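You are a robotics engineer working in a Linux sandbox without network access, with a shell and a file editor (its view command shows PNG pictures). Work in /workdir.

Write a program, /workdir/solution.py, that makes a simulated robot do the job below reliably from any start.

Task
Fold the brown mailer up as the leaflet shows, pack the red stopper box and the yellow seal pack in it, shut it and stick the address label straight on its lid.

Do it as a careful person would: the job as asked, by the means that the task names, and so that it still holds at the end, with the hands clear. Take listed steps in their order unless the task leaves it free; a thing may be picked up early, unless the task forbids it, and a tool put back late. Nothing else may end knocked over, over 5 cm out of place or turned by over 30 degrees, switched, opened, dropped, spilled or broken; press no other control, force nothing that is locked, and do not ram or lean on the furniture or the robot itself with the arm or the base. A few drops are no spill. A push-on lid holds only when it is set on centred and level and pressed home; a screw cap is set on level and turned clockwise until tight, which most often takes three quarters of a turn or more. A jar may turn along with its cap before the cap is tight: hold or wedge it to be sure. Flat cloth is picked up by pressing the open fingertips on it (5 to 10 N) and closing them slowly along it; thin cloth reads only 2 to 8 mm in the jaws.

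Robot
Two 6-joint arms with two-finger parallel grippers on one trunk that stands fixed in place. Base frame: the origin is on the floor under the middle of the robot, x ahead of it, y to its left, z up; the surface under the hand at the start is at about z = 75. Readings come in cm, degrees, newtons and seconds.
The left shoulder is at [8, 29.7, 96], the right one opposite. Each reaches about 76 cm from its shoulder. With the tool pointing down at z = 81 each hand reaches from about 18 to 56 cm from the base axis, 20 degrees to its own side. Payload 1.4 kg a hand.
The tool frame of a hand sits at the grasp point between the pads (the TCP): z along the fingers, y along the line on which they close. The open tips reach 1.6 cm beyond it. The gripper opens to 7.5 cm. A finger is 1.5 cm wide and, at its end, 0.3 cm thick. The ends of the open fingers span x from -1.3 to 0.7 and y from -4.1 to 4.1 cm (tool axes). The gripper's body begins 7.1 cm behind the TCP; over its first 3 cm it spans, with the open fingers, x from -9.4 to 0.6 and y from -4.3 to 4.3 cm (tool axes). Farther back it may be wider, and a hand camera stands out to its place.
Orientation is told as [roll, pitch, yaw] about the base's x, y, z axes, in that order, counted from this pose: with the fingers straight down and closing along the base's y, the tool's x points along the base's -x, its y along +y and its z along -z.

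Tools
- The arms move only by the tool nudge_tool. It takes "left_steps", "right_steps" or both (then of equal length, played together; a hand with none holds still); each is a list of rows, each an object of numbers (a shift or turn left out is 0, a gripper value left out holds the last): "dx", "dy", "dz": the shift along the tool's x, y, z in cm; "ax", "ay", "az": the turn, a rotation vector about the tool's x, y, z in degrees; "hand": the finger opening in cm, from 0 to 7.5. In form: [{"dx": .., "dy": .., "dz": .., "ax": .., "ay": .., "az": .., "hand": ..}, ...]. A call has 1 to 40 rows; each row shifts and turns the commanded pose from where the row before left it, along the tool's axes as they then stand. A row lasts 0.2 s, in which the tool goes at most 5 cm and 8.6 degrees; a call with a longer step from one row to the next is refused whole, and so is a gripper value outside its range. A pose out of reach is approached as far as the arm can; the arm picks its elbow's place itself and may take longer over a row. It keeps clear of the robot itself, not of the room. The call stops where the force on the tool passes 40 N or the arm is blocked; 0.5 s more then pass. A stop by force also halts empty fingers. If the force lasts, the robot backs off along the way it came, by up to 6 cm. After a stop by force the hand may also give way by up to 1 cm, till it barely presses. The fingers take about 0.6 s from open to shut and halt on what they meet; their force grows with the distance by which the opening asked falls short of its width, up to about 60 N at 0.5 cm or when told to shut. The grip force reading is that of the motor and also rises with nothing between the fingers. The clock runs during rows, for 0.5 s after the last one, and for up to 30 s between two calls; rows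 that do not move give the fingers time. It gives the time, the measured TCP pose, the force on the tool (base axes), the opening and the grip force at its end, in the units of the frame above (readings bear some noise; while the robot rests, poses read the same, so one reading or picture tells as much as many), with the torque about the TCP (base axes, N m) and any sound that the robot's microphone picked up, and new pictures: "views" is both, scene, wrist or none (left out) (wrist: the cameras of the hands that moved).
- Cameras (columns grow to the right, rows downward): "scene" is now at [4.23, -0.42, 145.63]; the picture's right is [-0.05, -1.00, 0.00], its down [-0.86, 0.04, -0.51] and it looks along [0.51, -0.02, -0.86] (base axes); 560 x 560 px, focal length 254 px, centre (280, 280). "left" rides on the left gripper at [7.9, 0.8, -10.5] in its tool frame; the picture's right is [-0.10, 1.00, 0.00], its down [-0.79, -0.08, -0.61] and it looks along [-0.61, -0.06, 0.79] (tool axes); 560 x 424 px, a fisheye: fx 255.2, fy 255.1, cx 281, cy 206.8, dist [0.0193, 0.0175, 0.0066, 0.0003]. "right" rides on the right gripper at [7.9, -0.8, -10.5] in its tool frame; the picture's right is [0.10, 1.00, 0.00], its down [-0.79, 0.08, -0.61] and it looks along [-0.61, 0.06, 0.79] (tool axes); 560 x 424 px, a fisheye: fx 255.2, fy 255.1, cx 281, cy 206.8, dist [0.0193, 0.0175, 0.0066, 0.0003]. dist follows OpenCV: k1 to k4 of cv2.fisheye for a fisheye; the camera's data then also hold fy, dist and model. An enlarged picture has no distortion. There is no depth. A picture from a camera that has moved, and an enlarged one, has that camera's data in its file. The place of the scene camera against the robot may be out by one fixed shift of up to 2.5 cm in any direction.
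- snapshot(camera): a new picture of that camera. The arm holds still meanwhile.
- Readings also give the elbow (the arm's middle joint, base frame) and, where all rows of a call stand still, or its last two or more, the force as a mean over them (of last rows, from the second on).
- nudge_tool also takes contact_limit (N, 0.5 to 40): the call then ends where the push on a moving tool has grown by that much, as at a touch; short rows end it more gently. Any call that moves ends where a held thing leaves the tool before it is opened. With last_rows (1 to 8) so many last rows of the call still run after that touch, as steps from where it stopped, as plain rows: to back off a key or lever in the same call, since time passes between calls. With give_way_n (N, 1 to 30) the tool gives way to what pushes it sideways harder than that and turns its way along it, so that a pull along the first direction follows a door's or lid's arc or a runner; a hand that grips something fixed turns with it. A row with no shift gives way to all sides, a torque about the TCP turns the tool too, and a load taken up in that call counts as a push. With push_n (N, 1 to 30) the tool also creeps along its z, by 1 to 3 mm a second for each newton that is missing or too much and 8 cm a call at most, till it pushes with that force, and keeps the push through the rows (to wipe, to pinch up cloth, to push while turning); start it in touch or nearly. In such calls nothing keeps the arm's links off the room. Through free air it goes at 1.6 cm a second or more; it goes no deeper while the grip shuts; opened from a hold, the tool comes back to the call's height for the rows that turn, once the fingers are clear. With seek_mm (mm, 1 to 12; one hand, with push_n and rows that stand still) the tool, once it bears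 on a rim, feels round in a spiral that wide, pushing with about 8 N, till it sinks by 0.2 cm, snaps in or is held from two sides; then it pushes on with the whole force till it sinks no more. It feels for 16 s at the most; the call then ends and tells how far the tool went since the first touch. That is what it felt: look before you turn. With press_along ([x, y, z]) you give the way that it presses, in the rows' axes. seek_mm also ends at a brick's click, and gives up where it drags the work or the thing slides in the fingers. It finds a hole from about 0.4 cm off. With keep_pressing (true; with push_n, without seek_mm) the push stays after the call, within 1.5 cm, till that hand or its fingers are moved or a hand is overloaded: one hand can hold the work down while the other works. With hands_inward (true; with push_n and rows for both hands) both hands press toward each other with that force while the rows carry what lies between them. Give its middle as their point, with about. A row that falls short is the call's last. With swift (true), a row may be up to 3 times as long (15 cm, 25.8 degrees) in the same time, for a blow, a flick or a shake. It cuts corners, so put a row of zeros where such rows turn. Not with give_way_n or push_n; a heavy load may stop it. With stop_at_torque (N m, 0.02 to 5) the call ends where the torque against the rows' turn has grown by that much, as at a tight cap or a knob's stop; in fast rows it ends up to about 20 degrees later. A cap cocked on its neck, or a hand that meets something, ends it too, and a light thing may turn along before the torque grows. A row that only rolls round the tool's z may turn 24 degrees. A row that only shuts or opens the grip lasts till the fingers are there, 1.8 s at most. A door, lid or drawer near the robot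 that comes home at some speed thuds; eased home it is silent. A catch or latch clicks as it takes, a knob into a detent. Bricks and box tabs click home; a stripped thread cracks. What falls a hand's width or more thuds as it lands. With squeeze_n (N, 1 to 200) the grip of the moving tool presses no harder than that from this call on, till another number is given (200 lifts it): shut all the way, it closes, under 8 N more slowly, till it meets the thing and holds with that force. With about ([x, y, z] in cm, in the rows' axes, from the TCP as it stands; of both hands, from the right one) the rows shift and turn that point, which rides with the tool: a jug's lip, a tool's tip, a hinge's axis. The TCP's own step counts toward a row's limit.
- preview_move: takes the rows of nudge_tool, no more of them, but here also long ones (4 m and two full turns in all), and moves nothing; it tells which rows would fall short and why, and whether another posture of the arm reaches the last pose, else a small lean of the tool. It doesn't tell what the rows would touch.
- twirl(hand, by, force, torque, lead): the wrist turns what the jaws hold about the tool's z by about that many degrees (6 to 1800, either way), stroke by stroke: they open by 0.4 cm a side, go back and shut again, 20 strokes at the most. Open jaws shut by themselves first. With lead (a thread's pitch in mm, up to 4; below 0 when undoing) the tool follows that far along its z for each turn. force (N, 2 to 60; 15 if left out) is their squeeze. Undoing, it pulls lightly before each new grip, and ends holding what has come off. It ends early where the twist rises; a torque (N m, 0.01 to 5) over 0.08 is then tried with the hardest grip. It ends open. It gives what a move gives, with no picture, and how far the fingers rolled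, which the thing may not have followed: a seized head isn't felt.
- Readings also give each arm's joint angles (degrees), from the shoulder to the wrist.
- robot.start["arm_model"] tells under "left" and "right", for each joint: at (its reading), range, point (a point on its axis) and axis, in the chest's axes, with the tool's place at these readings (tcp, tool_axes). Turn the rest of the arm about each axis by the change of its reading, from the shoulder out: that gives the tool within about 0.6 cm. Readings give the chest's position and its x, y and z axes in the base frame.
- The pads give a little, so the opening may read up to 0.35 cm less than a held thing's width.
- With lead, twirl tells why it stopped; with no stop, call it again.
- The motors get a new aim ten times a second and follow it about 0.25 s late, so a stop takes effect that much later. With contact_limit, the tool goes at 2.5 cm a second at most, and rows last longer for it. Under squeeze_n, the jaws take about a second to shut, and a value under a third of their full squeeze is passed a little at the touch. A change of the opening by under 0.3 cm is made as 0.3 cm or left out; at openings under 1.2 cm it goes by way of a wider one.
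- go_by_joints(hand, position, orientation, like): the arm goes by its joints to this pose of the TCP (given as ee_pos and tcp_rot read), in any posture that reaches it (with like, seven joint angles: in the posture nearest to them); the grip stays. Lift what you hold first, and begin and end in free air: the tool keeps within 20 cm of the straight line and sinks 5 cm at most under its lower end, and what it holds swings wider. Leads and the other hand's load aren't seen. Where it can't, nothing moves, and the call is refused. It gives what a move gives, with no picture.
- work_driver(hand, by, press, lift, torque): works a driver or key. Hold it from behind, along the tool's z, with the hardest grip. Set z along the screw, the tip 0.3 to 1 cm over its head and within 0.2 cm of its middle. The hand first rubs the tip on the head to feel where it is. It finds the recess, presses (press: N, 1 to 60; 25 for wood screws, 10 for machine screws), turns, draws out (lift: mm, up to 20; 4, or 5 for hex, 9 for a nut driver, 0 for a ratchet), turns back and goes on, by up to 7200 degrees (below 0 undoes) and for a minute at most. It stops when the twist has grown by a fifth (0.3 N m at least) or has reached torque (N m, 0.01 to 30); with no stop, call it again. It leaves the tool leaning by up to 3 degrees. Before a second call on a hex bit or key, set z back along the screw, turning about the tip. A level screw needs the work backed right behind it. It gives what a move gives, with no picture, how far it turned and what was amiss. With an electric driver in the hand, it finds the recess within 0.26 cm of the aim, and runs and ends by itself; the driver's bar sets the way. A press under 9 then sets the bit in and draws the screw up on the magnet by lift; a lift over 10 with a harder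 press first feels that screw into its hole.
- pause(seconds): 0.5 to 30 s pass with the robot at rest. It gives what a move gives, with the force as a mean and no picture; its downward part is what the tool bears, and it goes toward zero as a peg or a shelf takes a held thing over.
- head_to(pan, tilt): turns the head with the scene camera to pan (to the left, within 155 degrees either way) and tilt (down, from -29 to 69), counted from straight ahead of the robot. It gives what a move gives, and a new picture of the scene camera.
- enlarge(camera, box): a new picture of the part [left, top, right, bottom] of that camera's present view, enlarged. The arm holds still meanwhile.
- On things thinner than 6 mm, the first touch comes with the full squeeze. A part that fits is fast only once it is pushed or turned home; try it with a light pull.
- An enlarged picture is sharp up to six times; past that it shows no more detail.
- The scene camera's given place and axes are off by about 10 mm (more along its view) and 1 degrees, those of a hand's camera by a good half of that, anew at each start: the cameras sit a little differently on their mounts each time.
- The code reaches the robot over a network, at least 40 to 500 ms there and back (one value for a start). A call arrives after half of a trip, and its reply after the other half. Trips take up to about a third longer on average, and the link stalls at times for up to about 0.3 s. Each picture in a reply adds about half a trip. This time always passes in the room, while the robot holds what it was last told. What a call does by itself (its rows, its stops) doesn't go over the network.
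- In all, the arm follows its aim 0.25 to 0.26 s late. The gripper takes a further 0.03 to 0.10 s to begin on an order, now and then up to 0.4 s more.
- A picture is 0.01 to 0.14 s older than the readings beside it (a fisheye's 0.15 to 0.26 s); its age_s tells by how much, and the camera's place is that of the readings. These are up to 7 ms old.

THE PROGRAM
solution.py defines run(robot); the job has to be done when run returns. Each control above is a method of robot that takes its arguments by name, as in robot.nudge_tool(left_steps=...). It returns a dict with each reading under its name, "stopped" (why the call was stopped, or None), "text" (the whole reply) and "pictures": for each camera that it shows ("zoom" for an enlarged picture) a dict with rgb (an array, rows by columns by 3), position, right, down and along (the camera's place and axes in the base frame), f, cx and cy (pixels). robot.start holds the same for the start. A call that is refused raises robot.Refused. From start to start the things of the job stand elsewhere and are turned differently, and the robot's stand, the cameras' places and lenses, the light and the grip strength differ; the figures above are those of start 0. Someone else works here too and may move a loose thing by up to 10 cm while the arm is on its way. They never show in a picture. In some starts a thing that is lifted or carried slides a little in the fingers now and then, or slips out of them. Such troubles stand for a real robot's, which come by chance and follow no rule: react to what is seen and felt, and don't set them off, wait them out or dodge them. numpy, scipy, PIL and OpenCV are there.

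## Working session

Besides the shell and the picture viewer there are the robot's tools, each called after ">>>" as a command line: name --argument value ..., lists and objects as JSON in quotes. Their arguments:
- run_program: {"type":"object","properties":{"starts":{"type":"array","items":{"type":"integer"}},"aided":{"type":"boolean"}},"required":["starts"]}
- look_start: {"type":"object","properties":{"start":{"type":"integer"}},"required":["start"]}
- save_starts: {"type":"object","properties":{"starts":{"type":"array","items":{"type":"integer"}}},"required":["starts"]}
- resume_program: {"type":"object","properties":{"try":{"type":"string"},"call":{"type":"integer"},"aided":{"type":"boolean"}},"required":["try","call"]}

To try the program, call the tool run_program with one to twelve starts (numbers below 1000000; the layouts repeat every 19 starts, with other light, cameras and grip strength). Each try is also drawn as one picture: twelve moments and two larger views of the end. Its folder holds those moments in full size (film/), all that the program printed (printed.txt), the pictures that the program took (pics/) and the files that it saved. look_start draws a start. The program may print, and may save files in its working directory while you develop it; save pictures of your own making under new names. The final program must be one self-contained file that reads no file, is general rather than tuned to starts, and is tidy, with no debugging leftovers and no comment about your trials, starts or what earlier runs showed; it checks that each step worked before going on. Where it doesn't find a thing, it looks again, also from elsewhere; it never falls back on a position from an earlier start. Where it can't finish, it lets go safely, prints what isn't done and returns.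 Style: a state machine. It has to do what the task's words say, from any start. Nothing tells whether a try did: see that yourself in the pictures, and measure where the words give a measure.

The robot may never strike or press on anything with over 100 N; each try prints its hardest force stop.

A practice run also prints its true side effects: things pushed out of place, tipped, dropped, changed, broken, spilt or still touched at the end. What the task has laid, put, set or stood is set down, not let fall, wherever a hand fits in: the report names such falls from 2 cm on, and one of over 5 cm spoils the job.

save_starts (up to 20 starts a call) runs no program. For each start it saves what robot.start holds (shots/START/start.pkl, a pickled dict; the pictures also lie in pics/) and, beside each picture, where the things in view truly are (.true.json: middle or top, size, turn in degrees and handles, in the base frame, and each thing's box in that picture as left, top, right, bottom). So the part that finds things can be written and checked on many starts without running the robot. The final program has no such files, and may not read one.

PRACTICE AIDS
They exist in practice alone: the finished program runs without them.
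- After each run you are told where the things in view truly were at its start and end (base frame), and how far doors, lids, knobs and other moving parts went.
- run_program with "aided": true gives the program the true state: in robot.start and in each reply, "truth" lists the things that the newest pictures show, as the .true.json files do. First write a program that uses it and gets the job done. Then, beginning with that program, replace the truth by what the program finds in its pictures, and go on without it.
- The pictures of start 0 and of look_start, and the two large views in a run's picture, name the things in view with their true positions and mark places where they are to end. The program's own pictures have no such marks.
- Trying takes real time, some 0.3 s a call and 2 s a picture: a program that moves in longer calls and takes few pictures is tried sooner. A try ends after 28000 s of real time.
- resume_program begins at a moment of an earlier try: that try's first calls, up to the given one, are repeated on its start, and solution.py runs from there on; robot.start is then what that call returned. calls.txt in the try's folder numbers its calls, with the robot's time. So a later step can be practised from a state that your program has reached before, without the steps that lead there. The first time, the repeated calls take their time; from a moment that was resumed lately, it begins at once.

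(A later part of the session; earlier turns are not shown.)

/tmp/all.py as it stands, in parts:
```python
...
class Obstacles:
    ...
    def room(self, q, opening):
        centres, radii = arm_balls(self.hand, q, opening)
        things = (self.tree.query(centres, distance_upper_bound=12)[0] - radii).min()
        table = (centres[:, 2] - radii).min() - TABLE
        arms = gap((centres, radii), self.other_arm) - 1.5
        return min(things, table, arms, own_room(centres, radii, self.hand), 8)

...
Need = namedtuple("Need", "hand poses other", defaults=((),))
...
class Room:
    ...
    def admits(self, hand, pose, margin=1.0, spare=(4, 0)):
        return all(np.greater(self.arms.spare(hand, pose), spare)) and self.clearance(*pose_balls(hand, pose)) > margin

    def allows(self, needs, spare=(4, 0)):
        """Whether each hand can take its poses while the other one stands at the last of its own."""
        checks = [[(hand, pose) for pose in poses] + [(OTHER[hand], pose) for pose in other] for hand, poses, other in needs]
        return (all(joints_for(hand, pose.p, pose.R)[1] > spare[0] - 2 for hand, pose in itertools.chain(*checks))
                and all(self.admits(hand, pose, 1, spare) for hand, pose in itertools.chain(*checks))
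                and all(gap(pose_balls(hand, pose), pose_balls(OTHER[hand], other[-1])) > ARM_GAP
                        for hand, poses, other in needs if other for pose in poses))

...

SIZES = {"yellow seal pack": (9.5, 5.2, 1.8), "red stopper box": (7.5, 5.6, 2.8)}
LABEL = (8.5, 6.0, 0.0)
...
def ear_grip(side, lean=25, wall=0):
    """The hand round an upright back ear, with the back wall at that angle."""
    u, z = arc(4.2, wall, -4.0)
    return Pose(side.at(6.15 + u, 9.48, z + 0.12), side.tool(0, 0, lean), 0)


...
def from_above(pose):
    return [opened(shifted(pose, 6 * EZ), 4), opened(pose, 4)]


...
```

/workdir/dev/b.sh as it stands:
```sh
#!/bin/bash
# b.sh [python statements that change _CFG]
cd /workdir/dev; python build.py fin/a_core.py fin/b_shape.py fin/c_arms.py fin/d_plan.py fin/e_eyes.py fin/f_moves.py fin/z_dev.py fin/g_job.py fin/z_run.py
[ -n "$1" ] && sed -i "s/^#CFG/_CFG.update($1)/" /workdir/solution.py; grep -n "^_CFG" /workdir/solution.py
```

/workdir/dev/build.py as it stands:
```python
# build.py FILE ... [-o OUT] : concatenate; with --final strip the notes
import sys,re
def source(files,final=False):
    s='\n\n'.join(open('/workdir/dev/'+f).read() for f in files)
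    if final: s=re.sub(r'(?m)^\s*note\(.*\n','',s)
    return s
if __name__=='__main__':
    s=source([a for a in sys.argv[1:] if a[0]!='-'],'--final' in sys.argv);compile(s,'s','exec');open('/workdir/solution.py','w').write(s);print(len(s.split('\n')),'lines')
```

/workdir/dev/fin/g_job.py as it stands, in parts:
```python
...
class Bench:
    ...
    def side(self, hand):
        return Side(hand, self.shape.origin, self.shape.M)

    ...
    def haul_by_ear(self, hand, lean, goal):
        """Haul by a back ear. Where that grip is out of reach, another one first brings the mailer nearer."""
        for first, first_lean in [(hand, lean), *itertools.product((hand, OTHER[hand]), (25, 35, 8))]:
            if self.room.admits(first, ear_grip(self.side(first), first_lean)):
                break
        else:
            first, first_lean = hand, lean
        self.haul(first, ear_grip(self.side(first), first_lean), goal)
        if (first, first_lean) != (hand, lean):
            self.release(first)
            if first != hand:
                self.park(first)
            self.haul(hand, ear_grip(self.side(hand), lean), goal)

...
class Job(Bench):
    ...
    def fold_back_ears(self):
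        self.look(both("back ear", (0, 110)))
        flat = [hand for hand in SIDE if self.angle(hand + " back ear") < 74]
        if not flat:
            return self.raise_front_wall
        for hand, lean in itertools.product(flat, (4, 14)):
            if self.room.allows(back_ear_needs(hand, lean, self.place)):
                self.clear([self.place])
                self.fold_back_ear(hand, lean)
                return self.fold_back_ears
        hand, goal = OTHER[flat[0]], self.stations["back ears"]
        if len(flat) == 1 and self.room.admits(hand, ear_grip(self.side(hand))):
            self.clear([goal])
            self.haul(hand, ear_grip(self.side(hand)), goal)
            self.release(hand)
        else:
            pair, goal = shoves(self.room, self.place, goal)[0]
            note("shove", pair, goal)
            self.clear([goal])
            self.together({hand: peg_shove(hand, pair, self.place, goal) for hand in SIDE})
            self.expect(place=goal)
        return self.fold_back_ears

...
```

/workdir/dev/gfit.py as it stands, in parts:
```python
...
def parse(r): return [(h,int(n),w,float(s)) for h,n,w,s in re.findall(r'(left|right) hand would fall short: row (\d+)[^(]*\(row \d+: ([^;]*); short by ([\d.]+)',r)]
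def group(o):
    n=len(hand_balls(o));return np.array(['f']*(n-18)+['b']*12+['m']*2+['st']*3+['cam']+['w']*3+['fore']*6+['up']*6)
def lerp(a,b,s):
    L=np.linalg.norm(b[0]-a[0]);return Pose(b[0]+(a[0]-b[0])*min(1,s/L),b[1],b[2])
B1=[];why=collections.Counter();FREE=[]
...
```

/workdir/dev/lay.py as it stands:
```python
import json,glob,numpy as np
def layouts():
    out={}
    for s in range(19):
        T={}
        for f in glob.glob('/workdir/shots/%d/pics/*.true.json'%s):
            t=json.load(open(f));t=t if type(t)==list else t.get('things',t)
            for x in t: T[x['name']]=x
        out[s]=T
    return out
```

```bash
cd /workdir/dev; python - <<'E'
p='fin/g_job.py';s=open(p).read()
s=s.replace('''            if self.room.admits(first, ear_grip(self.side(first), first_lean)):
''','''            if self.room.allows([Need(first, from_above(ear_grip(self.side(first), first_lean)))]):
''')
s=s.replace('''        if len(flat) == 1 and self.room.admits(hand, ear_grip(self.side(hand))):
''','''        if len(flat) == 1 and self.room.allows([Need(hand, from_above(ear_grip(self.side(hand))))]):
''')
open(p,'w').write(s)
E
(python ideal.py 6 1 2 > /tmp/i1.txt 2>&1 & python ideal.py 13 15 > /tmp/i2.txt 2>&1; wait); cat /tmp/i1.txt /tmp/i2.txt | grep -v stations | sed 's/Grasp(lean=//;s/ seal pack//;s/ stopper box//' | cut -c1-300
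```

```text
== layout 6
     plan 13.3s
     preview -1.1
     aside red ('left', 30, back=0, askew=0, roll=0, end=0)) [20.7,21.5,-82.0] [28.0,38.0,60.0]
     scoop left ('left', 25)
     label grasp 35 20 (2, -1)
Done. The label lies 0 degrees off straight.
     t 864 calls 261 cpu 25 bodyl fold_back_ears/clear/put_aside -2.3; fixedr roll_right_side/roll_side 0.4; fixedr stick_label/take_label 0.3; fixedr stick_label/take_label/grip -0.0
== layout 1
     plan 1.6s
     shove (('back', 1), ('front', -1)) [35.0,2.0,0.0]
     scoop left ('left', 25)
     label grasp 35 20 (6, 0.3)
Done. The label lies 0 degrees off straight.
     t 855 calls 250 cpu 13 fixedr stick_label/take_label 0.1; fixedr stick_label/take_label/grip -0.3
== layout 2
     plan 2.5s
     aside yellow ('left', 30, back=0, askew=0, roll=0, end=0)) [39.1,32.8,-15.0] [35.5,36.5,12.4]
     scoop right ('right', 25)
     preview -2.6
     preview -2.2
     preview -2.6
     preview -2.0
     preview -1.5
     preview -1.2
     aside red ('left', 24, back=0, askew=-17, roll=0, end=0)) [23.8,29.3,-47.0] [29.5,26.0,-49.7]
     label grasp 35 28 (6, 0.3)
Done. The label lies 0 degrees off straight.
     t 915 calls 281 cpu 16 fixedr stick_label/take_label/grip 0.3; fixedr stick_label/take_label 0.5
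== layout 13
     plan 27.3s
     scoop left ('left', 25)
     preview -2.1
     label grasp 35 20 (6, 0.3)
Done. The label lies 0 degrees off straight.
     t 849 calls 254 cpu 38 card raise_front_wall/start_front_wall 0.9; card raise_front_wall 0.9; card fold_front_ears 0.9; card fold_front_ears/haul_by_ear/haul 0.9; fixedr stick_label/take_label 0.1; fixedr stick_label/take_label/grip -0.1
== layout 15
     plan 12.5s
     shove (('back', 1), ('front', -1)) [35.0,4.0,5.0]
     aside yellow ('left', 30, back=0, askew=0, roll=0, end=0)) [50.8,46.7,-82.0] [49.0,47.0,21.6]
     scoop right ('right', 25)
     label grasp 35 35 (6, 0.3)
Done. The label lies 0 degrees off straight.
     t 903 calls 269 cpu 23 fixedr stick_label/take_label 0.2; fixedr stick_label/take_label/grip -0.1
```

```bash
cd /workdir/dev; rm -rf fin_042; cp -r fin fin_042; ./b.sh "troubles=4,until=1150"; python -c "import ast;ast.parse(open('/workdir/solution.py').read())"
```

```text
2662 lines
2626:_CFG = dict(stop=None, troubles=4, resume=None, until=1500)
2627:_CFG.update(troubles=4,until=1150)
```

>>> run_program --starts '[381,382,384,386,387,389,390,391,392,393,395,397]' --aided true

```text
start 381: the program ran to its end; ended at 792 s after 365 calls; force stops 0; side effects: none; picture: runs/042_start381/film.png
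truly, at the start (base frame, cm): brown mailer middle [42.8, 10.3, 75.1], turned -58.0 degrees; red stopper box middle [39.3, 44.2, 76.4], turned 102.0 degrees; brown mailer inside top [43.1, 10.5, 75.3], turned -58.0 degrees; yellow seal pack middle [56.3, 44.5, 75.9], turned 173.0 degrees; address label middle [57.1, -29.1, 82.5], turned -114.0 degrees; brown mailer front wall middle [34.6, 5.2, 75.1], turned to 0.0 degrees (shut 90.0, open 0.0); brown mailer right front ear middle [41.2, -5.2, 75.1], turned to -0.0 degrees (shut 90.0, open 0.0); brown mailer left front ear middle [28.2, 15.6, 75.1], turned to -0.0 degrees (shut 90.0, open 0.0); brown mailer left wall top middle [33.6, 25.0, 75.1], turned to 0.0 degrees (shut 90.0, open 0.0); brown mailer left inner wall middle [31.6, 28.2, 75.1], turned to 0.0 degrees (shut 90.0, open 0.0); brown mailer left outer wall middle [35.7, 21.7, 75.1], turned to 0.0 degrees (shut 90.0, open 0.0); brown mailer left back ear middle [44.4, 25.8, 75.1], turned to 0.0 degrees (shut 90.0, open 0.0); brown mailer right outer wall middle [49.9, -1.0, 75.1], turned to 0.0 degrees (shut 90.0, open 0.0); brown mailer right wall top middle [52.0, -4.3, 75.1], turned to 0.0 degrees (shut 90.0, open 0.0); brown mailer back wall middle [51.0, 15.5, 75.1], turned to -0.0 degrees (shut 90.0, open 0.0); brown mailer right inner wall middle [54.0, -7.6, 75.1], turned to 0.0 degrees (shut 90.0, open 0.0)
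truly, at the end (base frame, cm): brown mailer middle [42.7, 6.8, 75.1], turned -87.0 degrees; red stopper box middle [42.3, 10.2, 76.7], turned -179.0 degrees; address label middle [43.8, 5.1, 82.2], turned -88.0 degrees; brown mailer left wall top middle [42.3, 16.4, 82.3], turned to 88.0 degrees (shut 90.0, open 0.0); brown mailer left outer wall middle [42.2, 16.7, 78.7], turned to 89.6 degrees (shut 90.0, open 0.0); brown mailer left lid wing middle [42.4, 15.6, 79.4], turned to 89.2 degrees (shut 90.0, open 0.0); brown mailer left inner wall middle [42.3, 16.0, 78.8], turned to 91.4 degrees (shut 90.0, open 0.0); red scrap tray middle [51.5, -52.0, 76.7], turned -90.0 degrees; brown mailer front wall middle [36.6, 6.5, 78.7], turned to 89.4 degrees (shut 90.0, open 0.0); brown mailer tuck flap middle [36.9, 6.5, 78.6], turned to 88.4 degrees (shut 90.0, open 0.0); brown mailer lid middle [42.8, 6.8, 82.0], turned to 91.2 degrees (shut 90.0, open 0.0)
truly, parts that move: brown mailer front wall turns from 90 (shut) to 0 (open) degrees: 0 at the start, 0 to 161.1 on the way, 89.4 at the end; brown mailer right front ear turns from 90 (shut) to 0 (open) degrees: -0 at the start, -77.3 to 159.2 on the way, 89.5 at the end; brown mailer left front ear turns from 90 (shut) to 0 (open) degrees: -0 at the start, -77.3 to 157.6 on the way, 89.5 at the end; brown mailer left wall top turns from 90 (shut) to 0 (open) degrees: 0 at the start, 0 to 99.7 on the way, 88 at the end; brown mailer left inner wall turns from 90 (shut) to 0 (open) degrees: 0 at the start, 0 to 107.1 on the way, 91.4 at the end; brown mailer left outer wall turns from 90 (shut) to 0 (open) degrees: 0 at the start, -0.6 to 90.3 on the way, 89.6 at the end; brown mailer left back ear turns from 90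 (shut) to 0 (open) degrees: 0 at the start, 0 to 172 on the way, 89.6 at the end; brown mailer right outer wall turns from 90 (shut) to 0 (open) degrees: 0 at the start, -0.1 to 90.3 on the way, 89.6 at the end
Done. The label lies 0 degrees off straight.

start 382: the program ran to its end; ended at 787 s after 413 calls; force stops 0; side effects: none; picture: runs/042_start382/film.png
truly, at the start (base frame, cm): brown mailer middle [41.4, 2.8, 75.1], turned -109.0 degrees; red stopper box middle [23.8, 29.3, 76.4], turned -47.0 degrees; brown mailer inside top [41.8, 2.7, 75.3], turned -109.0 degrees; yellow seal pack middle [39.1, 32.8, 75.9], turned -15.0 degrees; address label middle [33.7, -35.4, 82.5], turned -60.0 degrees; brown mailer left front ear middle [36.3, 17.5, 75.1], turned to -0.0 degrees (shut 90.0, open 0.0); brown mailer right wall top middle [35.9, -13.6, 75.1], turned to 0.0 degrees (shut 90.0, open 0.0); brown mailer right front ear middle [28.5, -5.7, 75.1], turned to -0.0 degrees (shut 90.0, open 0.0); brown mailer right outer wall middle [37.2, -9.9, 75.1], turned to 0.0 degrees (shut 90.0, open 0.0); brown mailer right inner wall middle [34.7, -17.2, 75.1], turned to 0.0 degrees (shut 90.0, open 0.0); brown mailer left outer wall middle [45.7, 15.5, 75.1], turned to 0.0 degrees (shut 90.0, open 0.0); brown mailer left wall top middle [47.0, 19.2, 75.1], turned to 0.0 degrees (shut 90.0, open 0.0); brown mailer left inner wall middle [48.2, 22.8, 75.1], turned to 0.0 degrees (shut 90.0, open 0.0); brown mailer front wall middle [32.3, 5.9, 75.1], turned to 0.0 degrees (shut 90.0, open 0.0); brown mailer right back ear middle [46.6, -11.9, 75.1], turned to 0.0 degrees (shut 90.0, open 0.0); label feeder middle [37.2, -33.4,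 78.7], turned -60.0 degrees
truly, at the end (base frame, cm): brown mailer middle [42.0, 8.9, 75.1], turned -83.0 degrees; red stopper box middle [42.0, 12.2, 76.7], turned 9.0 degrees; address label middle [43.2, 6.9, 82.2], turned -84.0 degrees; label feeder middle [37.2, -33.4, 78.7], turned -60.0 degrees; brown mailer left wall top middle [40.8, 18.4, 82.3], turned to 84.3 degrees (shut 90.0, open 0.0); brown mailer left front ear middle [37.4, 17.9, 78.6], turned to 89.5 degrees (shut 90.0, open 0.0); brown mailer left outer wall middle [40.7, 18.7, 78.7], turned to 89.6 degrees (shut 90.0, open 0.0); brown mailer left lid wing middle [41.0, 17.6, 79.4], turned to 89.2 degrees (shut 90.0, open 0.0); brown mailer left inner wall middle [40.8, 18.0, 78.8], turned to 95.1 degrees (shut 90.0, open 0.0); red scrap tray middle [41.5, -62.0, 76.7], turned -90.0 degrees; brown mailer front wall middle [35.9, 8.1, 78.7], turned to 89.3 degrees (shut 90.0, open 0.0); brown mailer tuck flap middle [36.2, 8.2, 78.6], turned to 88.5 degrees (shut 90.0, open 0.0); brown mailer lid middle [42.0, 8.9, 82.0], turned to 91.2 degrees (shut 90.0, open 0.0); brown mailer back wall middle [48.0, 9.7, 78.7], turned to 91.0 degrees (shut 90.0, open 0.0)
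truly, parts that move: brown mailer left front ear turns from 90 (shut) to 0 (open) degrees: -0 at the start, -75.3 to 157 on the way, 89.5 at the end; brown mailer right wall top turns from 90 (shut) to 0 (open) degrees: 0 at the start, 0 to 99.4 on the way, 83.3 at the end; brown mailer right front ear turns from 90 (shut) to 0 (open) degrees: -0 at the start, -75.3 to 158.6 on the way, 89.6 at the end; brown mailer right outer wall turns from 90 (shut) to 0 (open) degrees: 0 at the start, -0.2 to 90.3 on the way, 89.7 at the end; brown mailer right inner wall turns from 90 (shut) to 0 (open) degrees: 0 at the start, 0 to 109.2 on the way, 96.1 at the end; brown mailer left outer wall turns from 90 (shut) to 0 (open) degrees: 0 at the start, -0.6 to 90.3 on the way, 89.6 at the end; brown mailer left wall top turns from 90 (shut) to 0 (open) degrees: 0 at the start, 0 to 99.6 on the way, 84.3 at the end; brown mailer left inner wall turns from 90 (shut) to 0 (open) degrees: 0 at the start, 0 to 110.2 on the way, 95.1 at the end
Trouble in fold_back_ears: a pose was out of reach
Done. The label lies 1 degrees off straight.

start 384: the program ran to its end; ended at 299 s after 158 calls; force stops 4, the hardest at 40 N; side effects: sp mailer left back ear is still touched; picture: runs/042_start384/film.png
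truly, at the start (base frame, cm): brown mailer middle [43.2, 5.2, 75.1], turned -97.0 degrees; red stopper box middle [40.1, 37.0, 76.4], turned -24.0 degrees; brown mailer inside top [43.6, 5.2, 75.3], turned -97.0 degrees; yellow seal pack middle [55.1, 39.1, 75.9], turned 68.0 degrees; address label middle [57.6, -19.5, 82.5], turned -125.0 degrees; brown mailer right front ear middle [32.3, -5.8, 75.1], turned to -0.0 degrees (shut 90.0, open 0.0); brown mailer left front ear middle [35.2, 18.5, 75.1], turned to -0.0 degrees (shut 90.0, open 0.0); brown mailer front wall middle [33.6, 6.4, 75.1], turned to 0.0 degrees (shut 90.0, open 0.0); brown mailer left inner wall middle [45.7, 26.2, 75.1], turned to 0.0 degrees (shut 90.0, open 0.0); brown mailer left wall top middle [45.2, 22.4, 75.1], turned to 0.0 degrees (shut 90.0, open 0.0); brown mailer left outer wall middle [44.8, 18.5, 75.1], turned to 0.0 degrees (shut 90.0, open 0.0); brown mailer right outer wall middle [41.7, -8.1, 75.1], turned to 0.0 degrees (shut 90.0, open 0.0); brown mailer right wall top middle [41.2, -11.9, 75.1], turned to 0.0 degrees (shut 90.0, open 0.0); brown mailer right inner wall middle [40.8, -15.7, 75.1], turned to 0.0 degrees (shut 90.0, open 0.0); brown mailer left back ear middle [54.2, 16.3, 75.1], turned to 0.0 degrees (shut 90.0, open 0.0); brown mailer right back ear middle [51.3, -8.0, 75.1], turned to 0.0 degrees (shut 90.0, open 0.0)
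truly, at the end (base frame, cm): brown mailer middle [44.4, 2.1, 77.6], turned -91.0 degrees; red stopper box middle [40.1, 37.0, 76.4], turned -24.0 degrees; brown mailer inside top [44.8, 2.1, 77.7], turned -91.0 degrees; yellow seal pack middle [55.1, 39.1, 75.9], turned 68.0 degrees; address label middle [57.6, -19.5, 82.5], turned -125.0 degrees; brown mailer left back ear middle [54.4, 11.5, 78.7], turned to 89.8 degrees (shut 90.0, open 0.0); brown mailer front wall middle [34.9, 2.2, 79.2], turned to 0.0 degrees (shut 90.0, open 0.0); brown mailer right front ear middle [34.8, -10.0, 79.2], turned to 0.1 degrees (shut 90.0, open 0.0); brown mailer left lid wing middle [63.6, 13.3, 75.3], turned to 0.8 degrees (shut 90.0, open 0.0); brown mailer back wall middle [54.0, 2.0, 76.0], turned to -0.8 degrees (shut 90.0, open 0.0); brown mailer left outer wall middle [44.5, 15.5, 77.6], turned to 0.0 degrees (shut 90.0, open 0.0); brown mailer left wall top middle [44.6, 19.4, 77.6], turned to 0.1 degrees (shut 90.0, open 0.0); brown mailer lid middle [63.4, 1.9, 75.2], turned to 9.4 degrees (shut 90.0, open 0.0); brown mailer right outer wall middle [44.2, -11.3, 77.6], turned to -0.2 degrees (shut 90.0, open 0.0); brown mailer left front ear middle [35.1, 14.5, 79.2], turned to 0.1 degrees (shut 90.0, open 0.0); brown mailer left inner wall middle [44.6, 23.3, 77.6], turned to 0.1 degrees (shut 90.0, open 0.0)
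truly, parts that move: brown mailer right front ear turns from 90 (shut) to 0 (open) degrees: -0 at the start, -0 to 0.1 on the way, 0.1 at the end; brown mailer left front ear turns from 90 (shut) to 0 (open) degrees: -0 at the start, -0 to 0.2 on the way, 0.1 at the end; brown mailer front wall turns from 90 (shut) to 0 (open) degrees: 0 at the start, -0.2 to 0 on the way, 0 at the end; brown mailer left inner wall turns from 90 (shut) to 0 (open) degrees: 0 at the start, 0 to 0.1 on the way, 0.1 at the end; brown mailer left wall top turns from 90 (shut) to 0 (open) degrees: 0 at the start, 0 to 0.1 on the way, 0.1 at the end; brown mailer left outer wall turns from 90 (shut) to 0 (open) degrees: 0 at the start, -0.1 to 0.2 on the way, 0 at the end; brown mailer right outer wall turns from 90 (shut) to 0 (open) degrees: 0 at the start, -0.3 to 0 on the way, -0.2 at the end; brown mailer right wall top turns from 90 (shut) to 0 (open) degrees: 0 at the start, 0 to 0.4 on the way, 0.4 at the end
Trouble in raise_front_wall: stopped in row 11 (right hand): the force on the tool passed its limit at 40 N (the readings are from after the stop); the commanded pose is now the measured one
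Trouble in raise_front_wall: stopped in row 11 (right hand): the force on the tool passed its limit at 40 N (the readings are from after the stop); the commanded pose is now the measured one
Trouble in raise_front_wall: stopped in row 10 (right hand): the force on the tool passed its limit at 40 N (the readings are from after the stop); the commanded pose is now the measured one
Trouble in raise_front_wall: stopped in row 8 (right hand): the force on the tool passed its limit at 40 N (the readings are from after the stop); the commanded pose is now the measured one

start 386: the program ran to its end; ended at 167 s after 92 calls; force stops 0; side effects: none; picture: runs/042_start386/film.png
truly, at the start (base frame, cm): brown mailer middle [38.5, 2.5, 75.1], turned -85.0 degrees; red stopper box middle [20.7, 21.5, 76.4], turned 98.0 degrees; brown mailer inside top [38.9, 2.6, 75.3], turned -85.0 degrees; yellow seal pack middle [52.5, 33.0, 75.9], turned 44.0 degrees; address label middle [51.2, -23.1, 82.5], turned -101.0 degrees; brown mailer right front ear middle [29.9, -10.4, 75.1], turned to -0.0 degrees (shut 90.0, open 0.0); brown mailer left inner wall middle [36.9, 23.6, 75.1], turned to 0.0 degrees (shut 90.0, open 0.0); brown mailer left wall top middle [37.2, 19.8, 75.1], turned to 0.0 degrees (shut 90.0, open 0.0); brown mailer right outer wall middle [39.6, -10.8, 75.1], turned to 0.0 degrees (shut 90.0, open 0.0); brown mailer left outer wall middle [37.5, 15.9, 75.1], turned to 0.0 degrees (shut 90.0, open 0.0); brown mailer front wall middle [28.9, 1.8, 75.1], turned to 0.0 degrees (shut 90.0, open 0.0); brown mailer right wall top middle [39.9, -14.7, 75.1], turned to 0.0 degrees (shut 90.0, open 0.0); brown mailer left front ear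 middle [28.0, 14.0, 75.1], turned to -0.0 degrees (shut 90.0, open 0.0); brown mailer right inner wall middle [40.2, -18.5, 75.1], turned to 0.0 degrees (shut 90.0, open 0.0); brown mailer right back ear middle [49.0, -8.9, 75.1], turned to 0.0 degrees (shut 90.0, open 0.0); brown mailer left back ear middle [47.1, 15.5, 75.1], turned to 0.0 degrees (shut 90.0, open 0.0)
truly, at the end (base frame, cm): brown mailer middle [38.5, 2.5, 75.2], turned -85.0 degrees; red stopper box middle [20.7, 21.5, 76.4], turned 98.0 degrees; brown mailer inside top [38.9, 2.6, 75.3], turned -85.0 degrees; yellow seal pack middle [52.5, 33.0, 75.9], turned 44.0 degrees; address label middle [51.2, -23.1, 82.5], turned -101.0 degrees; brown mailer left front ear middle [28.0, 14.0, 75.2], turned to -0.0 degrees (shut 90.0, open 0.0); brown mailer left inner wall middle [36.9, 23.6, 75.2], turned to -0.0 degrees (shut 90.0, open 0.0); brown mailer left wall top middle [37.2, 19.8, 75.2], turned to -0.0 degrees (shut 90.0, open 0.0); brown mailer left outer wall middle [37.5, 15.9, 75.2], turned to 0.0 degrees (shut 90.0, open 0.0); brown mailer front wall middle [28.9, 1.8, 75.2], turned to -0.0 degrees (shut 90.0, open 0.0); brown mailer left back ear middle [47.3, 12.7, 77.9], turned to 91.4 degrees (shut 90.0, open 0.0); brown mailer back wall middle [48.2, 3.3, 75.1], turned to 0.0 degrees (shut 90.0, open 0.0); red scrap tray middle [41.5, -57.0, 76.7], turned -90.0 degrees; brown mailer right front ear middle [29.9, -10.4, 75.2], turned to -0.0 degrees (shut 90.0, open 0.0); brown mailer left lid wing middle [56.8, 15.4, 75.2], turned to 0.0 degrees (shut 90.0, open 0.0); brown mailer right inner wall middle [40.2, -18.5, 75.2], turned to -0.0 degrees (shut 90.0, open 0.0)
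truly, parts that move: brown mailer right front ear turns from 90 (shut) to 0 (open) degrees: -0 at the start, -0 to -0 on the way, -0 at the end; brown mailer left inner wall turns from 90 (shut) to 0 (open) degrees: 0 at the start, 0 to 0 on the way, -0 at the end; brown mailer left wall top turns from 90 (shut) to 0 (open) degrees: 0 at the start, 0 to 0 on the way, -0 at the end; brown mailer right outer wall turns from 90 (shut) to 0 (open) degrees: 0 at the start, 0 to 0 on the way, 0 at the end; brown mailer left outer wall turns from 90 (shut) to 0 (open) degrees: 0 at the start, 0 to 0 on the way, 0 at the end; brown mailer front wall turns from 90 (shut) to 0 (open) degrees: 0 at the start, 0 to 0 on the way, -0 at the end; brown mailer right wall top turns from 90 (shut) to 0 (open) degrees: 0 at the start, 0 to 0 on the way, -0 at the end; brown mailer left front ear turns from 90 (shut) to 0 (open) degrees: -0 at the start, -0 to -0 on the way, -0 at the end
Trouble in fold_back_ears: stopped in row 14 (left hand): the arm was blocked (arm near the robot's body); the commanded pose is now the measured one
Trouble in fold_back_ears: stopped in row 14 (left hand): the arm was blocked (arm near the robot's body); the commanded pose is now the measured one
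Trouble in fold_back_ears: stopped in row 14 (left hand): the arm was blocked (arm near the robot's body); the commanded pose is now the measured one
Trouble in fold_back_ears: stopped in row 14 (left hand): the arm was blocked (arm near the robot's body); the commanded pose is now the measured one

start 387: the program ran to its end; ended at 838 s after 405 calls; force stops 0; side effects: none; picture: runs/042_start387/film.png
truly, at the start (base frame, cm): brown mailer middle [35.5, -0.3, 75.1], turned -110.0 degrees; red stopper box middle [31.4, 26.4, 76.4], turned -50.0 degrees; brown mailer inside top [35.8, -0.4, 75.3], turned -110.0 degrees; yellow seal pack middle [64.3, 23.7, 75.9], turned 73.0 degrees; address label middle [50.8, -41.9, 82.5], turned -82.0 degrees; brown mailer right outer wall middle [30.9, -12.9, 75.1], turned to 0.0 degrees (shut 90.0, open 0.0); brown mailer right wall top middle [29.6, -16.6, 75.1], turned to 0.0 degrees (shut 90.0, open 0.0); brown mailer right inner wall middle [28.3, -20.2, 75.1], turned to 0.0 degrees (shut 90.0, open 0.0); brown mailer right front ear middle [22.3, -8.6, 75.1], turned to -0.0 degrees (shut 90.0, open 0.0); brown mailer right back ear middle [40.3, -15.1, 75.1], turned to 0.0 degrees (shut 90.0, open 0.0); brown mailer left front ear middle [30.6, 14.5, 75.1], turned to -0.0 degrees (shut 90.0, open 0.0); brown mailer front wall middle [26.4, 3.0, 75.1], turned to 0.0 degrees (shut 90.0, open 0.0); brown mailer back wall middle [44.6, -3.6, 75.1], turned to -0.0 degrees (shut 90.0, open 0.0); brown mailer left outer wall middle [40.0, 12.3, 75.1], turned to 0.0 degrees (shut 90.0, open 0.0); brown mailer right lid wing middle [49.7, -17.6, 75.1], turned to 0.0 degrees (shut 90.0, open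 0.0); brown mailer left wall top middle [41.3, 15.9, 75.1], turned to 0.0 degrees (shut 90.0, open 0.0)
truly, at the end (base frame, cm): brown mailer middle [40.3, 7.0, 75.1], turned -80.0 degrees; red stopper box middle [40.8, 10.1, 76.7], turned 7.0 degrees; address label middle [40.8, 5.1, 82.2], turned -80.0 degrees; brown mailer left wall top middle [38.6, 16.4, 82.3], turned to 84.4 degrees (shut 90.0, open 0.0); brown mailer left front ear middle [35.3, 15.7, 78.6], turned to 89.5 degrees (shut 90.0, open 0.0); brown mailer left outer wall middle [38.6, 16.7, 78.7], turned to 89.6 degrees (shut 90.0, open 0.0); brown mailer left inner wall middle [38.7, 16.0, 78.8], turned to 95.0 degrees (shut 90.0, open 0.0); brown mailer left lid wing middle [38.9, 15.6, 79.4], turned to 89.2 degrees (shut 90.0, open 0.0); label feeder middle [54.8, -41.4, 78.7], turned -82.0 degrees; red scrap tray middle [41.5, -67.0, 76.7], turned -90.0 degrees; brown mailer lid middle [40.3, 7.0, 82.0], turned to 91.2 degrees (shut 90.0, open 0.0); brown mailer front wall middle [34.2, 5.9, 78.7], turned to 89.3 degrees (shut 90.0, open 0.0); brown mailer tuck flap middle [34.5, 5.9, 78.6], turned to 88.5 degrees (shut 90.0, open 0.0)
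truly, parts that move: brown mailer right outer wall turns from 90 (shut) to 0 (open) degrees: 0 at the start, -0.7 to 90.3 on the way, 89.6 at the end; brown mailer right wall top turns from 90 (shut) to 0 (open) degrees: 0 at the start, 0 to 99.3 on the way, 85.6 at the end; brown mailer right inner wall turns from 90 (shut) to 0 (open) degrees: 0 at the start, 0 to 110.2 on the way, 93.9 at the end; brown mailer right front ear turns from 90 (shut) to 0 (open) degrees: -0 at the start, -75.9 to 157.1 on the way, 89.5 at the end; brown mailer right back ear turns from 90 (shut) to 0 (open) degrees: 0 at the start, 0 to 172 on the way, 89.6 at the end; brown mailer left front ear turns from 90 (shut) to 0 (open) degrees: -0 at the start, -75.9 to 157.5 on the way, 89.5 at the end; brown mailer front wall turns from 90 (shut) to 0 (open) degrees: 0 at the start, 0 to 160.7 on the way, 89.3 at the end; brown mailer back wall turns from 90 (shut) to 0 (open) degrees: -0 at the start, -1 to 91.1 on the way, 91.1 at the end
Trouble in pack: the yellow seal pack is not under the hand
Done. The label lies 1 degrees off straight.

start 389: the program ran to its end; ended at 806 s after 383 calls; force stops 0; side effects: none; picture: runs/042_start389/film.png
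truly, at the start (base frame, cm): brown mailer middle [35.9, -0.1, 75.1], turned -85.0 degrees; red stopper box middle [49.5, 30.2, 76.4], turned 166.0 degrees; brown mailer inside top [36.3, 0.0, 75.3], turned -85.0 degrees; yellow seal pack middle [71.4, 25.8, 75.9], turned 138.0 degrees; address label middle [41.0, -39.5, 82.5], turned -91.0 degrees; label feeder middle [45.0, -39.6, 78.7], turned -91.0 degrees; brown mailer left front ear middle [25.2, 11.3, 75.1], turned to -0.0 degrees (shut 90.0, open 0.0); brown mailer left outer wall middle [34.6, 13.3, 75.1], turned to 0.0 degrees (shut 90.0, open 0.0); brown mailer left wall top middle [34.3, 17.2, 75.1], turned to 0.0 degrees (shut 90.0, open 0.0); brown mailer front wall middle [26.2, -0.9, 75.1], turned to 0.0 degrees (shut 90.0, open 0.0); brown mailer left inner wall middle [33.9, 21.0, 75.1], turned to 0.0 degrees (shut 90.0, open 0.0); brown mailer left back ear middle [44.3, 13.0, 75.1], turned to 0.0 degrees (shut 90.0, open 0.0); brown mailer right inner wall middle [37.8, -21.1, 75.1], turned to 0.0 degrees (shut 90.0, open 0.0); brown mailer back wall middle [45.5, 0.8, 75.1], turned to -0.0 degrees (shut 90.0, open 0.0); brown mailer right front ear middle [27.5, -13.1, 75.1], turned to -0.0 degrees (shut 90.0, open 0.0); brown mailer right wall top middle [37.5, -17.3, 75.1], turned to 0.0 degrees (shut 90.0, open 0.0)
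truly, at the end (base frame, cm): brown mailer middle [42.9, 6.4, 75.1], turned -86.0 degrees; red stopper box middle [42.9, 9.7, 76.7], turned -176.0 degrees; address label middle [43.9, 4.5, 82.2], turned -86.0 degrees; label feeder middle [45.0, -39.6, 78.7], turned -91.0 degrees; brown mailer left wall top middle [42.2, 15.9, 82.3], turned to 87.1 degrees (shut 90.0, open 0.0); brown mailer left outer wall middle [42.2, 16.2, 78.7], turned to 89.6 degrees (shut 90.0, open 0.0); brown mailer left inner wall middle [42.2, 15.5, 78.8], turned to 92.4 degrees (shut 90.0, open 0.0); brown mailer left lid wing middle [42.4, 15.1, 79.4], turned to 89.1 degrees (shut 90.0, open 0.0); brown mailer front wall middle [36.7, 5.9, 78.7], turned to 89.3 degrees (shut 90.0, open 0.0); brown mailer tuck flap middle [37.0, 5.9, 78.6], turned to 88.5 degrees (shut 90.0, open 0.0); brown mailer lid middle [42.9, 6.4, 82.0], turned to 91.2 degrees (shut 90.0, open 0.0)
truly, parts that move: brown mailer left front ear turns from 90 (shut) to 0 (open) degrees: -0 at the start, -76.2 to 159.3 on the way, 89.5 at the end; brown mailer left outer wall turns from 90 (shut) to 0 (open) degrees: 0 at the start, -0.8 to 90.3 on the way, 89.6 at the end; brown mailer left wall top turns from 90 (shut) to 0 (open) degrees: 0 at the start, 0 to 99.6 on the way, 87.1 at the end; brown mailer front wall turns from 90 (shut) to 0 (open) degrees: 0 at the start, 0 to 160.7 on the way, 89.3 at the end; brown mailer left inner wall turns from 90 (shut) to 0 (open) degrees: 0 at the start, 0 to 109.6 on the way, 92.4 at the end; brown mailer left back ear turns from 90 (shut) to 0 (open) degrees: 0 at the start, 0 to 172 on the way, 89.6 at the end; brown mailer right inner wall turns from 90 (shut)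 to 0 (open) degrees: 0 at the start, 0 to 110.9 on the way, 97.3 at the end; brown mailer back wall turns from 90 (shut) to 0 (open) degrees: -0 at the start, -0.9 to 91.1 on the way, 91 at the end
Done. The label lies 0 degrees off straight.

start 390: the program ran to its end; ended at 665 s after 327 calls; force stops 0; side effects: none; picture: runs/042_start390/film.png
truly, at the start (base frame, cm): brown mailer middle [37.4, -9.9, 75.1], turned -82.0 degrees; red stopper box middle [47.5, 13.5, 76.4], turned 151.0 degrees; brown mailer inside top [37.8, -9.9, 75.3], turned -82.0 degrees; yellow seal pack middle [43.4, 25.2, 75.9], turned 5.0 degrees; address label middle [46.9, -43.0, 82.5], turned -115.0 degrees; brown mailer left front ear middle [26.2, 0.9, 75.1], turned to -0.0 degrees (shut 90.0, open 0.0); brown mailer left wall top middle [35.0, 7.2, 75.1], turned to 0.0 degrees (shut 90.0, open 0.0); brown mailer left outer wall middle [35.6, 3.3, 75.1], turned to 0.0 degrees (shut 90.0, open 0.0); brown mailer right front ear middle [29.7, -23.4, 75.1], turned to -0.0 degrees (shut 90.0, open 0.0); brown mailer left inner wall middle [34.5, 11.0, 75.1], turned to 0.0 degrees (shut 90.0, open 0.0); brown mailer right outer wall middle [39.3, -23.2, 75.1], turned to 0.0 degrees (shut 90.0, open 0.0); brown mailer right wall top middle [39.9, -27.0, 75.1], turned to 0.0 degrees (shut 90.0, open 0.0); brown mailer right inner wall middle [40.4, -30.8, 75.1], turned to 0.0 degrees (shut 90.0, open 0.0); brown mailer front wall middle [27.9, -11.3, 75.1], turned to 0.0 degrees (shut 90.0, open 0.0); brown mailer right back ear middle [48.6, -20.7, 75.1], turned to 0.0 degrees (shut 90.0, open 0.0); brown mailer left back ear middle [45.2, 3.6, 75.1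], turned to 0.0 degrees (shut 90.0, open 0.0)
truly, at the end (base frame, cm): brown mailer middle [43.1, 6.9, 75.1], turned -84.0 degrees; red stopper box middle [67.0, 21.1, 76.4], turned -160.0 degrees; brown mailer inside top [43.5, 6.9, 75.3], turned -84.0 degrees; yellow seal pack middle [43.9, 3.8, 76.2], turned 4.0 degrees; address label middle [46.9, -43.0, 82.5], turned -115.0 degrees; brown mailer left lid wing middle [48.2, 18.8, 88.3], turned to 1.0 degrees (shut 90.0, open 0.0); brown mailer back wall middle [49.3, 7.5, 78.7], turned to 89.0 degrees (shut 90.0, open 0.0); brown mailer lid middle [49.4, 7.5, 88.2], turned to 0.2 degrees (shut 90.0, open 0.0); brown mailer left wall top middle [42.1, 16.3, 82.3], turned to 85.3 degrees (shut 90.0, open 0.0); brown mailer left outer wall middle [42.0, 16.7, 78.7], turned to 89.6 degrees (shut 90.0, open 0.0); brown mailer left inner wall middle [42.1, 16.0, 78.8], turned to 94.1 degrees (shut 90.0, open 0.0); brown mailer tuck flap middle [49.5, 7.5, 97.4], turned to 1.0 degrees (shut 90.0, open 0.0); brown mailer right lid wing middle [50.6, -3.8, 88.3], turned to 0.2 degrees (shut 90.0, open 0.0); brown mailer front wall middle [36.9, 6.2, 78.7], turned to 89.0 degrees (shut 90.0, open 0.0); brown mailer right inner wall middle [44.1, -2.2, 78.7], turned to 89.2 degrees (shut 90.0, open 0.0); brown mailer right wall top middle [44.1, -2.6, 82.3], turned to 90.3 degrees (shut 90.0, open 0.0)
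truly, parts that move: brown mailer left front ear turns from 90 (shut) to 0 (open) degrees: -0 at the start, -77.7 to 159.7 on the way, 89.5 at the end; brown mailer left wall top turns from 90 (shut) to 0 (open) degrees: 0 at the start, 0 to 99.4 on the way, 85.3 at the end; brown mailer left outer wall turns from 90 (shut) to 0 (open) degrees: 0 at the start, -0.9 to 90.3 on the way, 89.6 at the end; brown mailer right front ear turns from 90 (shut) to 0 (open) degrees: -0 at the start, -77.7 to 157.9 on the way, 89.5 at the end; brown mailer left inner wall turns from 90 (shut) to 0 (open) degrees: 0 at the start, 0 to 110.3 on the way, 94.1 at the end; brown mailer right outer wall turns from 90 (shut) to 0 (open) degrees: 0 at the start, -0.2 to 90.3 on the way, 89.6 at the end; brown mailer right wall top turns from 90 (shut) to 0 (open) degrees: 0 at the start, 0 to 99.5 on the way, 90.3 at the end; brown mailer right inner wall turns from 90 (shut) to 0 (open) degrees: 0 at the start, 0 to 107.5 on the way, 89.2 at the end
Trouble in pack: the red stopper box is not under the hand
Trouble in pack: did not get the red stopper box squarely
Trouble in pack: did not get the red stopper box squarely
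Trouble in pack: the red stopper box is not under the hand

start 391: the program ran to its end; ended at 886 s after 432 calls; force stops 1, the hardest at 40 N; side effects: none; picture: runs/042_start391/film.png
truly, at the start (base frame, cm): brown mailer middle [33.3, 12.1, 75.1], turned -96.0 degrees; red stopper box middle [69.1, 27.1, 76.4], turned -125.0 degrees; brown mailer inside top [33.7, 12.1, 75.3], turned -96.0 degrees; yellow seal pack middle [51.8, 33.5, 75.9], turned 13.0 degrees; address label middle [38.4, -38.3, 82.5], turned -67.0 degrees; brown mailer right wall top middle [31.6, -5.1, 75.1], turned to 0.0 degrees (shut 90.0, open 0.0); brown mailer right outer wall middle [32.0, -1.2, 75.1], turned to 0.0 degrees (shut 90.0, open 0.0); brown mailer right front ear middle [22.5, 0.9, 75.1], turned to -0.0 degrees (shut 90.0, open 0.0); brown mailer right inner wall middle [31.2, -8.9, 75.1], turned to 0.0 degrees (shut 90.0, open 0.0); brown mailer right back ear middle [41.6, -1.1, 75.1], turned to 0.0 degrees (shut 90.0, open 0.0); brown mailer front wall middle [23.7, 13.1, 75.1], turned to 0.0 degrees (shut 90.0, open 0.0); brown mailer left front ear middle [25.1, 25.3, 75.1], turned to -0.0 degrees (shut 90.0, open 0.0); brown mailer left outer wall middle [34.7, 25.4, 75.1], turned to 0.0 degrees (shut 90.0, open 0.0); brown mailer left wall top middle [35.1, 29.3, 75.1], turned to 0.0 degrees (shut 90.0, open 0.0); brown mailer back wall middle [43.0, 11.1, 75.1], turned to -0.0 degrees (shut 90.0, open 0.0); brown mailer left inner wall middle [35.5, 33.1, 75.1], turned to 0.0 degrees (shut 90.0, open 0.0)
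truly, at the end (base frame, cm): brown mailer middle [42.7, 7.4, 75.1], turned -88.0 degrees; red stopper box middle [42.8, 10.5, 76.7], turned -176.0 degrees; address label middle [43.2, 5.9, 82.2], turned -88.0 degrees; label feeder middle [41.9, -36.8, 78.7], turned -69.0 degrees; brown mailer left wall top middle [42.4, 16.9, 82.3], turned to 88.2 degrees (shut 90.0, open 0.0); brown mailer left outer wall middle [42.4, 17.2, 78.7], turned to 89.6 degrees (shut 90.0, open 0.0); brown mailer left lid wing middle [42.5, 16.1, 79.4], turned to 89.2 degrees (shut 90.0, open 0.0); brown mailer left inner wall middle [42.4, 16.5, 78.8], turned to 91.2 degrees (shut 90.0, open 0.0); brown mailer front wall middle [36.5, 7.2, 78.7], turned to 89.4 degrees (shut 90.0, open 0.0); brown mailer tuck flap middle [36.8, 7.2, 78.6], turned to 88.4 degrees (shut 90.0, open 0.0); brown mailer lid middle [42.7, 7.4, 82.0], turned to 91.2 degrees (shut 90.0, open 0.0); red scrap tray middle [51.5, -57.0, 76.7], turned -90.0 degrees
truly, parts that move: brown mailer right wall top turns from 90 (shut) to 0 (open) degrees: 0 at the start, 0 to 99.6 on the way, 86.4 at the end; brown mailer right outer wall turns from 90 (shut) to 0 (open) degrees: 0 at the start, -0.4 to 90.3 on the way, 89.6 at the end; brown mailer right front ear turns from 90 (shut) to 0 (open) degrees: -0 at the start, -74.7 to 158.4 on the way, 89.5 at the end; brown mailer right inner wall turns from 90 (shut) to 0 (open) degrees: 0 at the start, 0 to 108.1 on the way, 93.1 at the end; brown mailer right back ear turns from 90 (shut) to 0 (open) degrees: 0 at the start, 0 to 172 on the way, 89.6 at the end; brown mailer front wall turns from 90 (shut) to 0 (open) degrees: 0 at the start, 0 to 160.3 on the way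, 89.4 at the end; brown mailer left front ear turns from 90 (shut) to 0 (open) degrees: -0 at the start, -74.7 to 156.7 on the way, 89.5 at the end; brown mailer left outer wall turns from 90 (shut) to 0 (open) degrees: 0 at the start, -0.6 to 90.3 on the way, 89.6 at the end
Trouble in pack: the red stopper box is not under the hand
Trouble in pack: stopped in row 1 (left hand): the force on the tool passed its limit at 40 N (the readings are from after the stop); the commanded pose is now the measured one
Done. The label lies 0 degrees off straight.

start 392: the program ran to its end; ended at 83 s after 35 calls; force stops 0; side effects: none; picture: runs/042_start392/film.png
truly, at the start (base frame, cm): brown mailer middle [43.9, -4.7, 75.1], turned 141.0 degrees; red stopper box middle [39.8, 24.1, 76.4], turned 167.0 degrees; brown mailer inside top [43.7, -5.0, 75.3], turned 141.0 degrees; yellow seal pack middle [62.0, 17.2, 75.9], turned -81.0 degrees; address label middle [50.8, -35.2, 82.5], turned -81.0 degrees; brown mailer lid middle [31.7, -19.6, 75.1], turned to -0.0 degrees (shut 90.0, open 0.0); brown mailer right inner wall middle [27.6, 8.7, 75.1], turned to 0.0 degrees (shut 90.0, open 0.0); brown mailer right wall top middle [30.6, 6.3, 75.1], turned to 0.0 degrees (shut 90.0, open 0.0); brown mailer back wall middle [37.8, -12.2, 75.1], turned to -0.0 degrees (shut 90.0, open 0.0); brown mailer left lid wing middle [40.5, -26.8, 75.1], turned to 0.0 degrees (shut 90.0, open 0.0); brown mailer right front ear middle [40.6, 10.5, 75.1], turned to -0.0 degrees (shut 90.0, open 0.0); brown mailer tuck flap middle [25.9, -26.6, 75.1], turned to -0.0 degrees (shut 90.0, open 0.0); brown mailer right outer wall middle [33.6, 3.8, 75.1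], turned to 0.0 degrees (shut 90.0, open 0.0); brown mailer right lid wing middle [22.9, -12.4, 75.1], turned to 0.0 degrees (shut 90.0, open 0.0); brown mailer left back ear middle [47.3, -19.9, 75.1], turned to 0.0 degrees (shut 90.0, open 0.0); brown mailer right back ear middle [28.4, -4.3, 75.1], turned to 0.0 degrees (shut 90.0, open 0.0)
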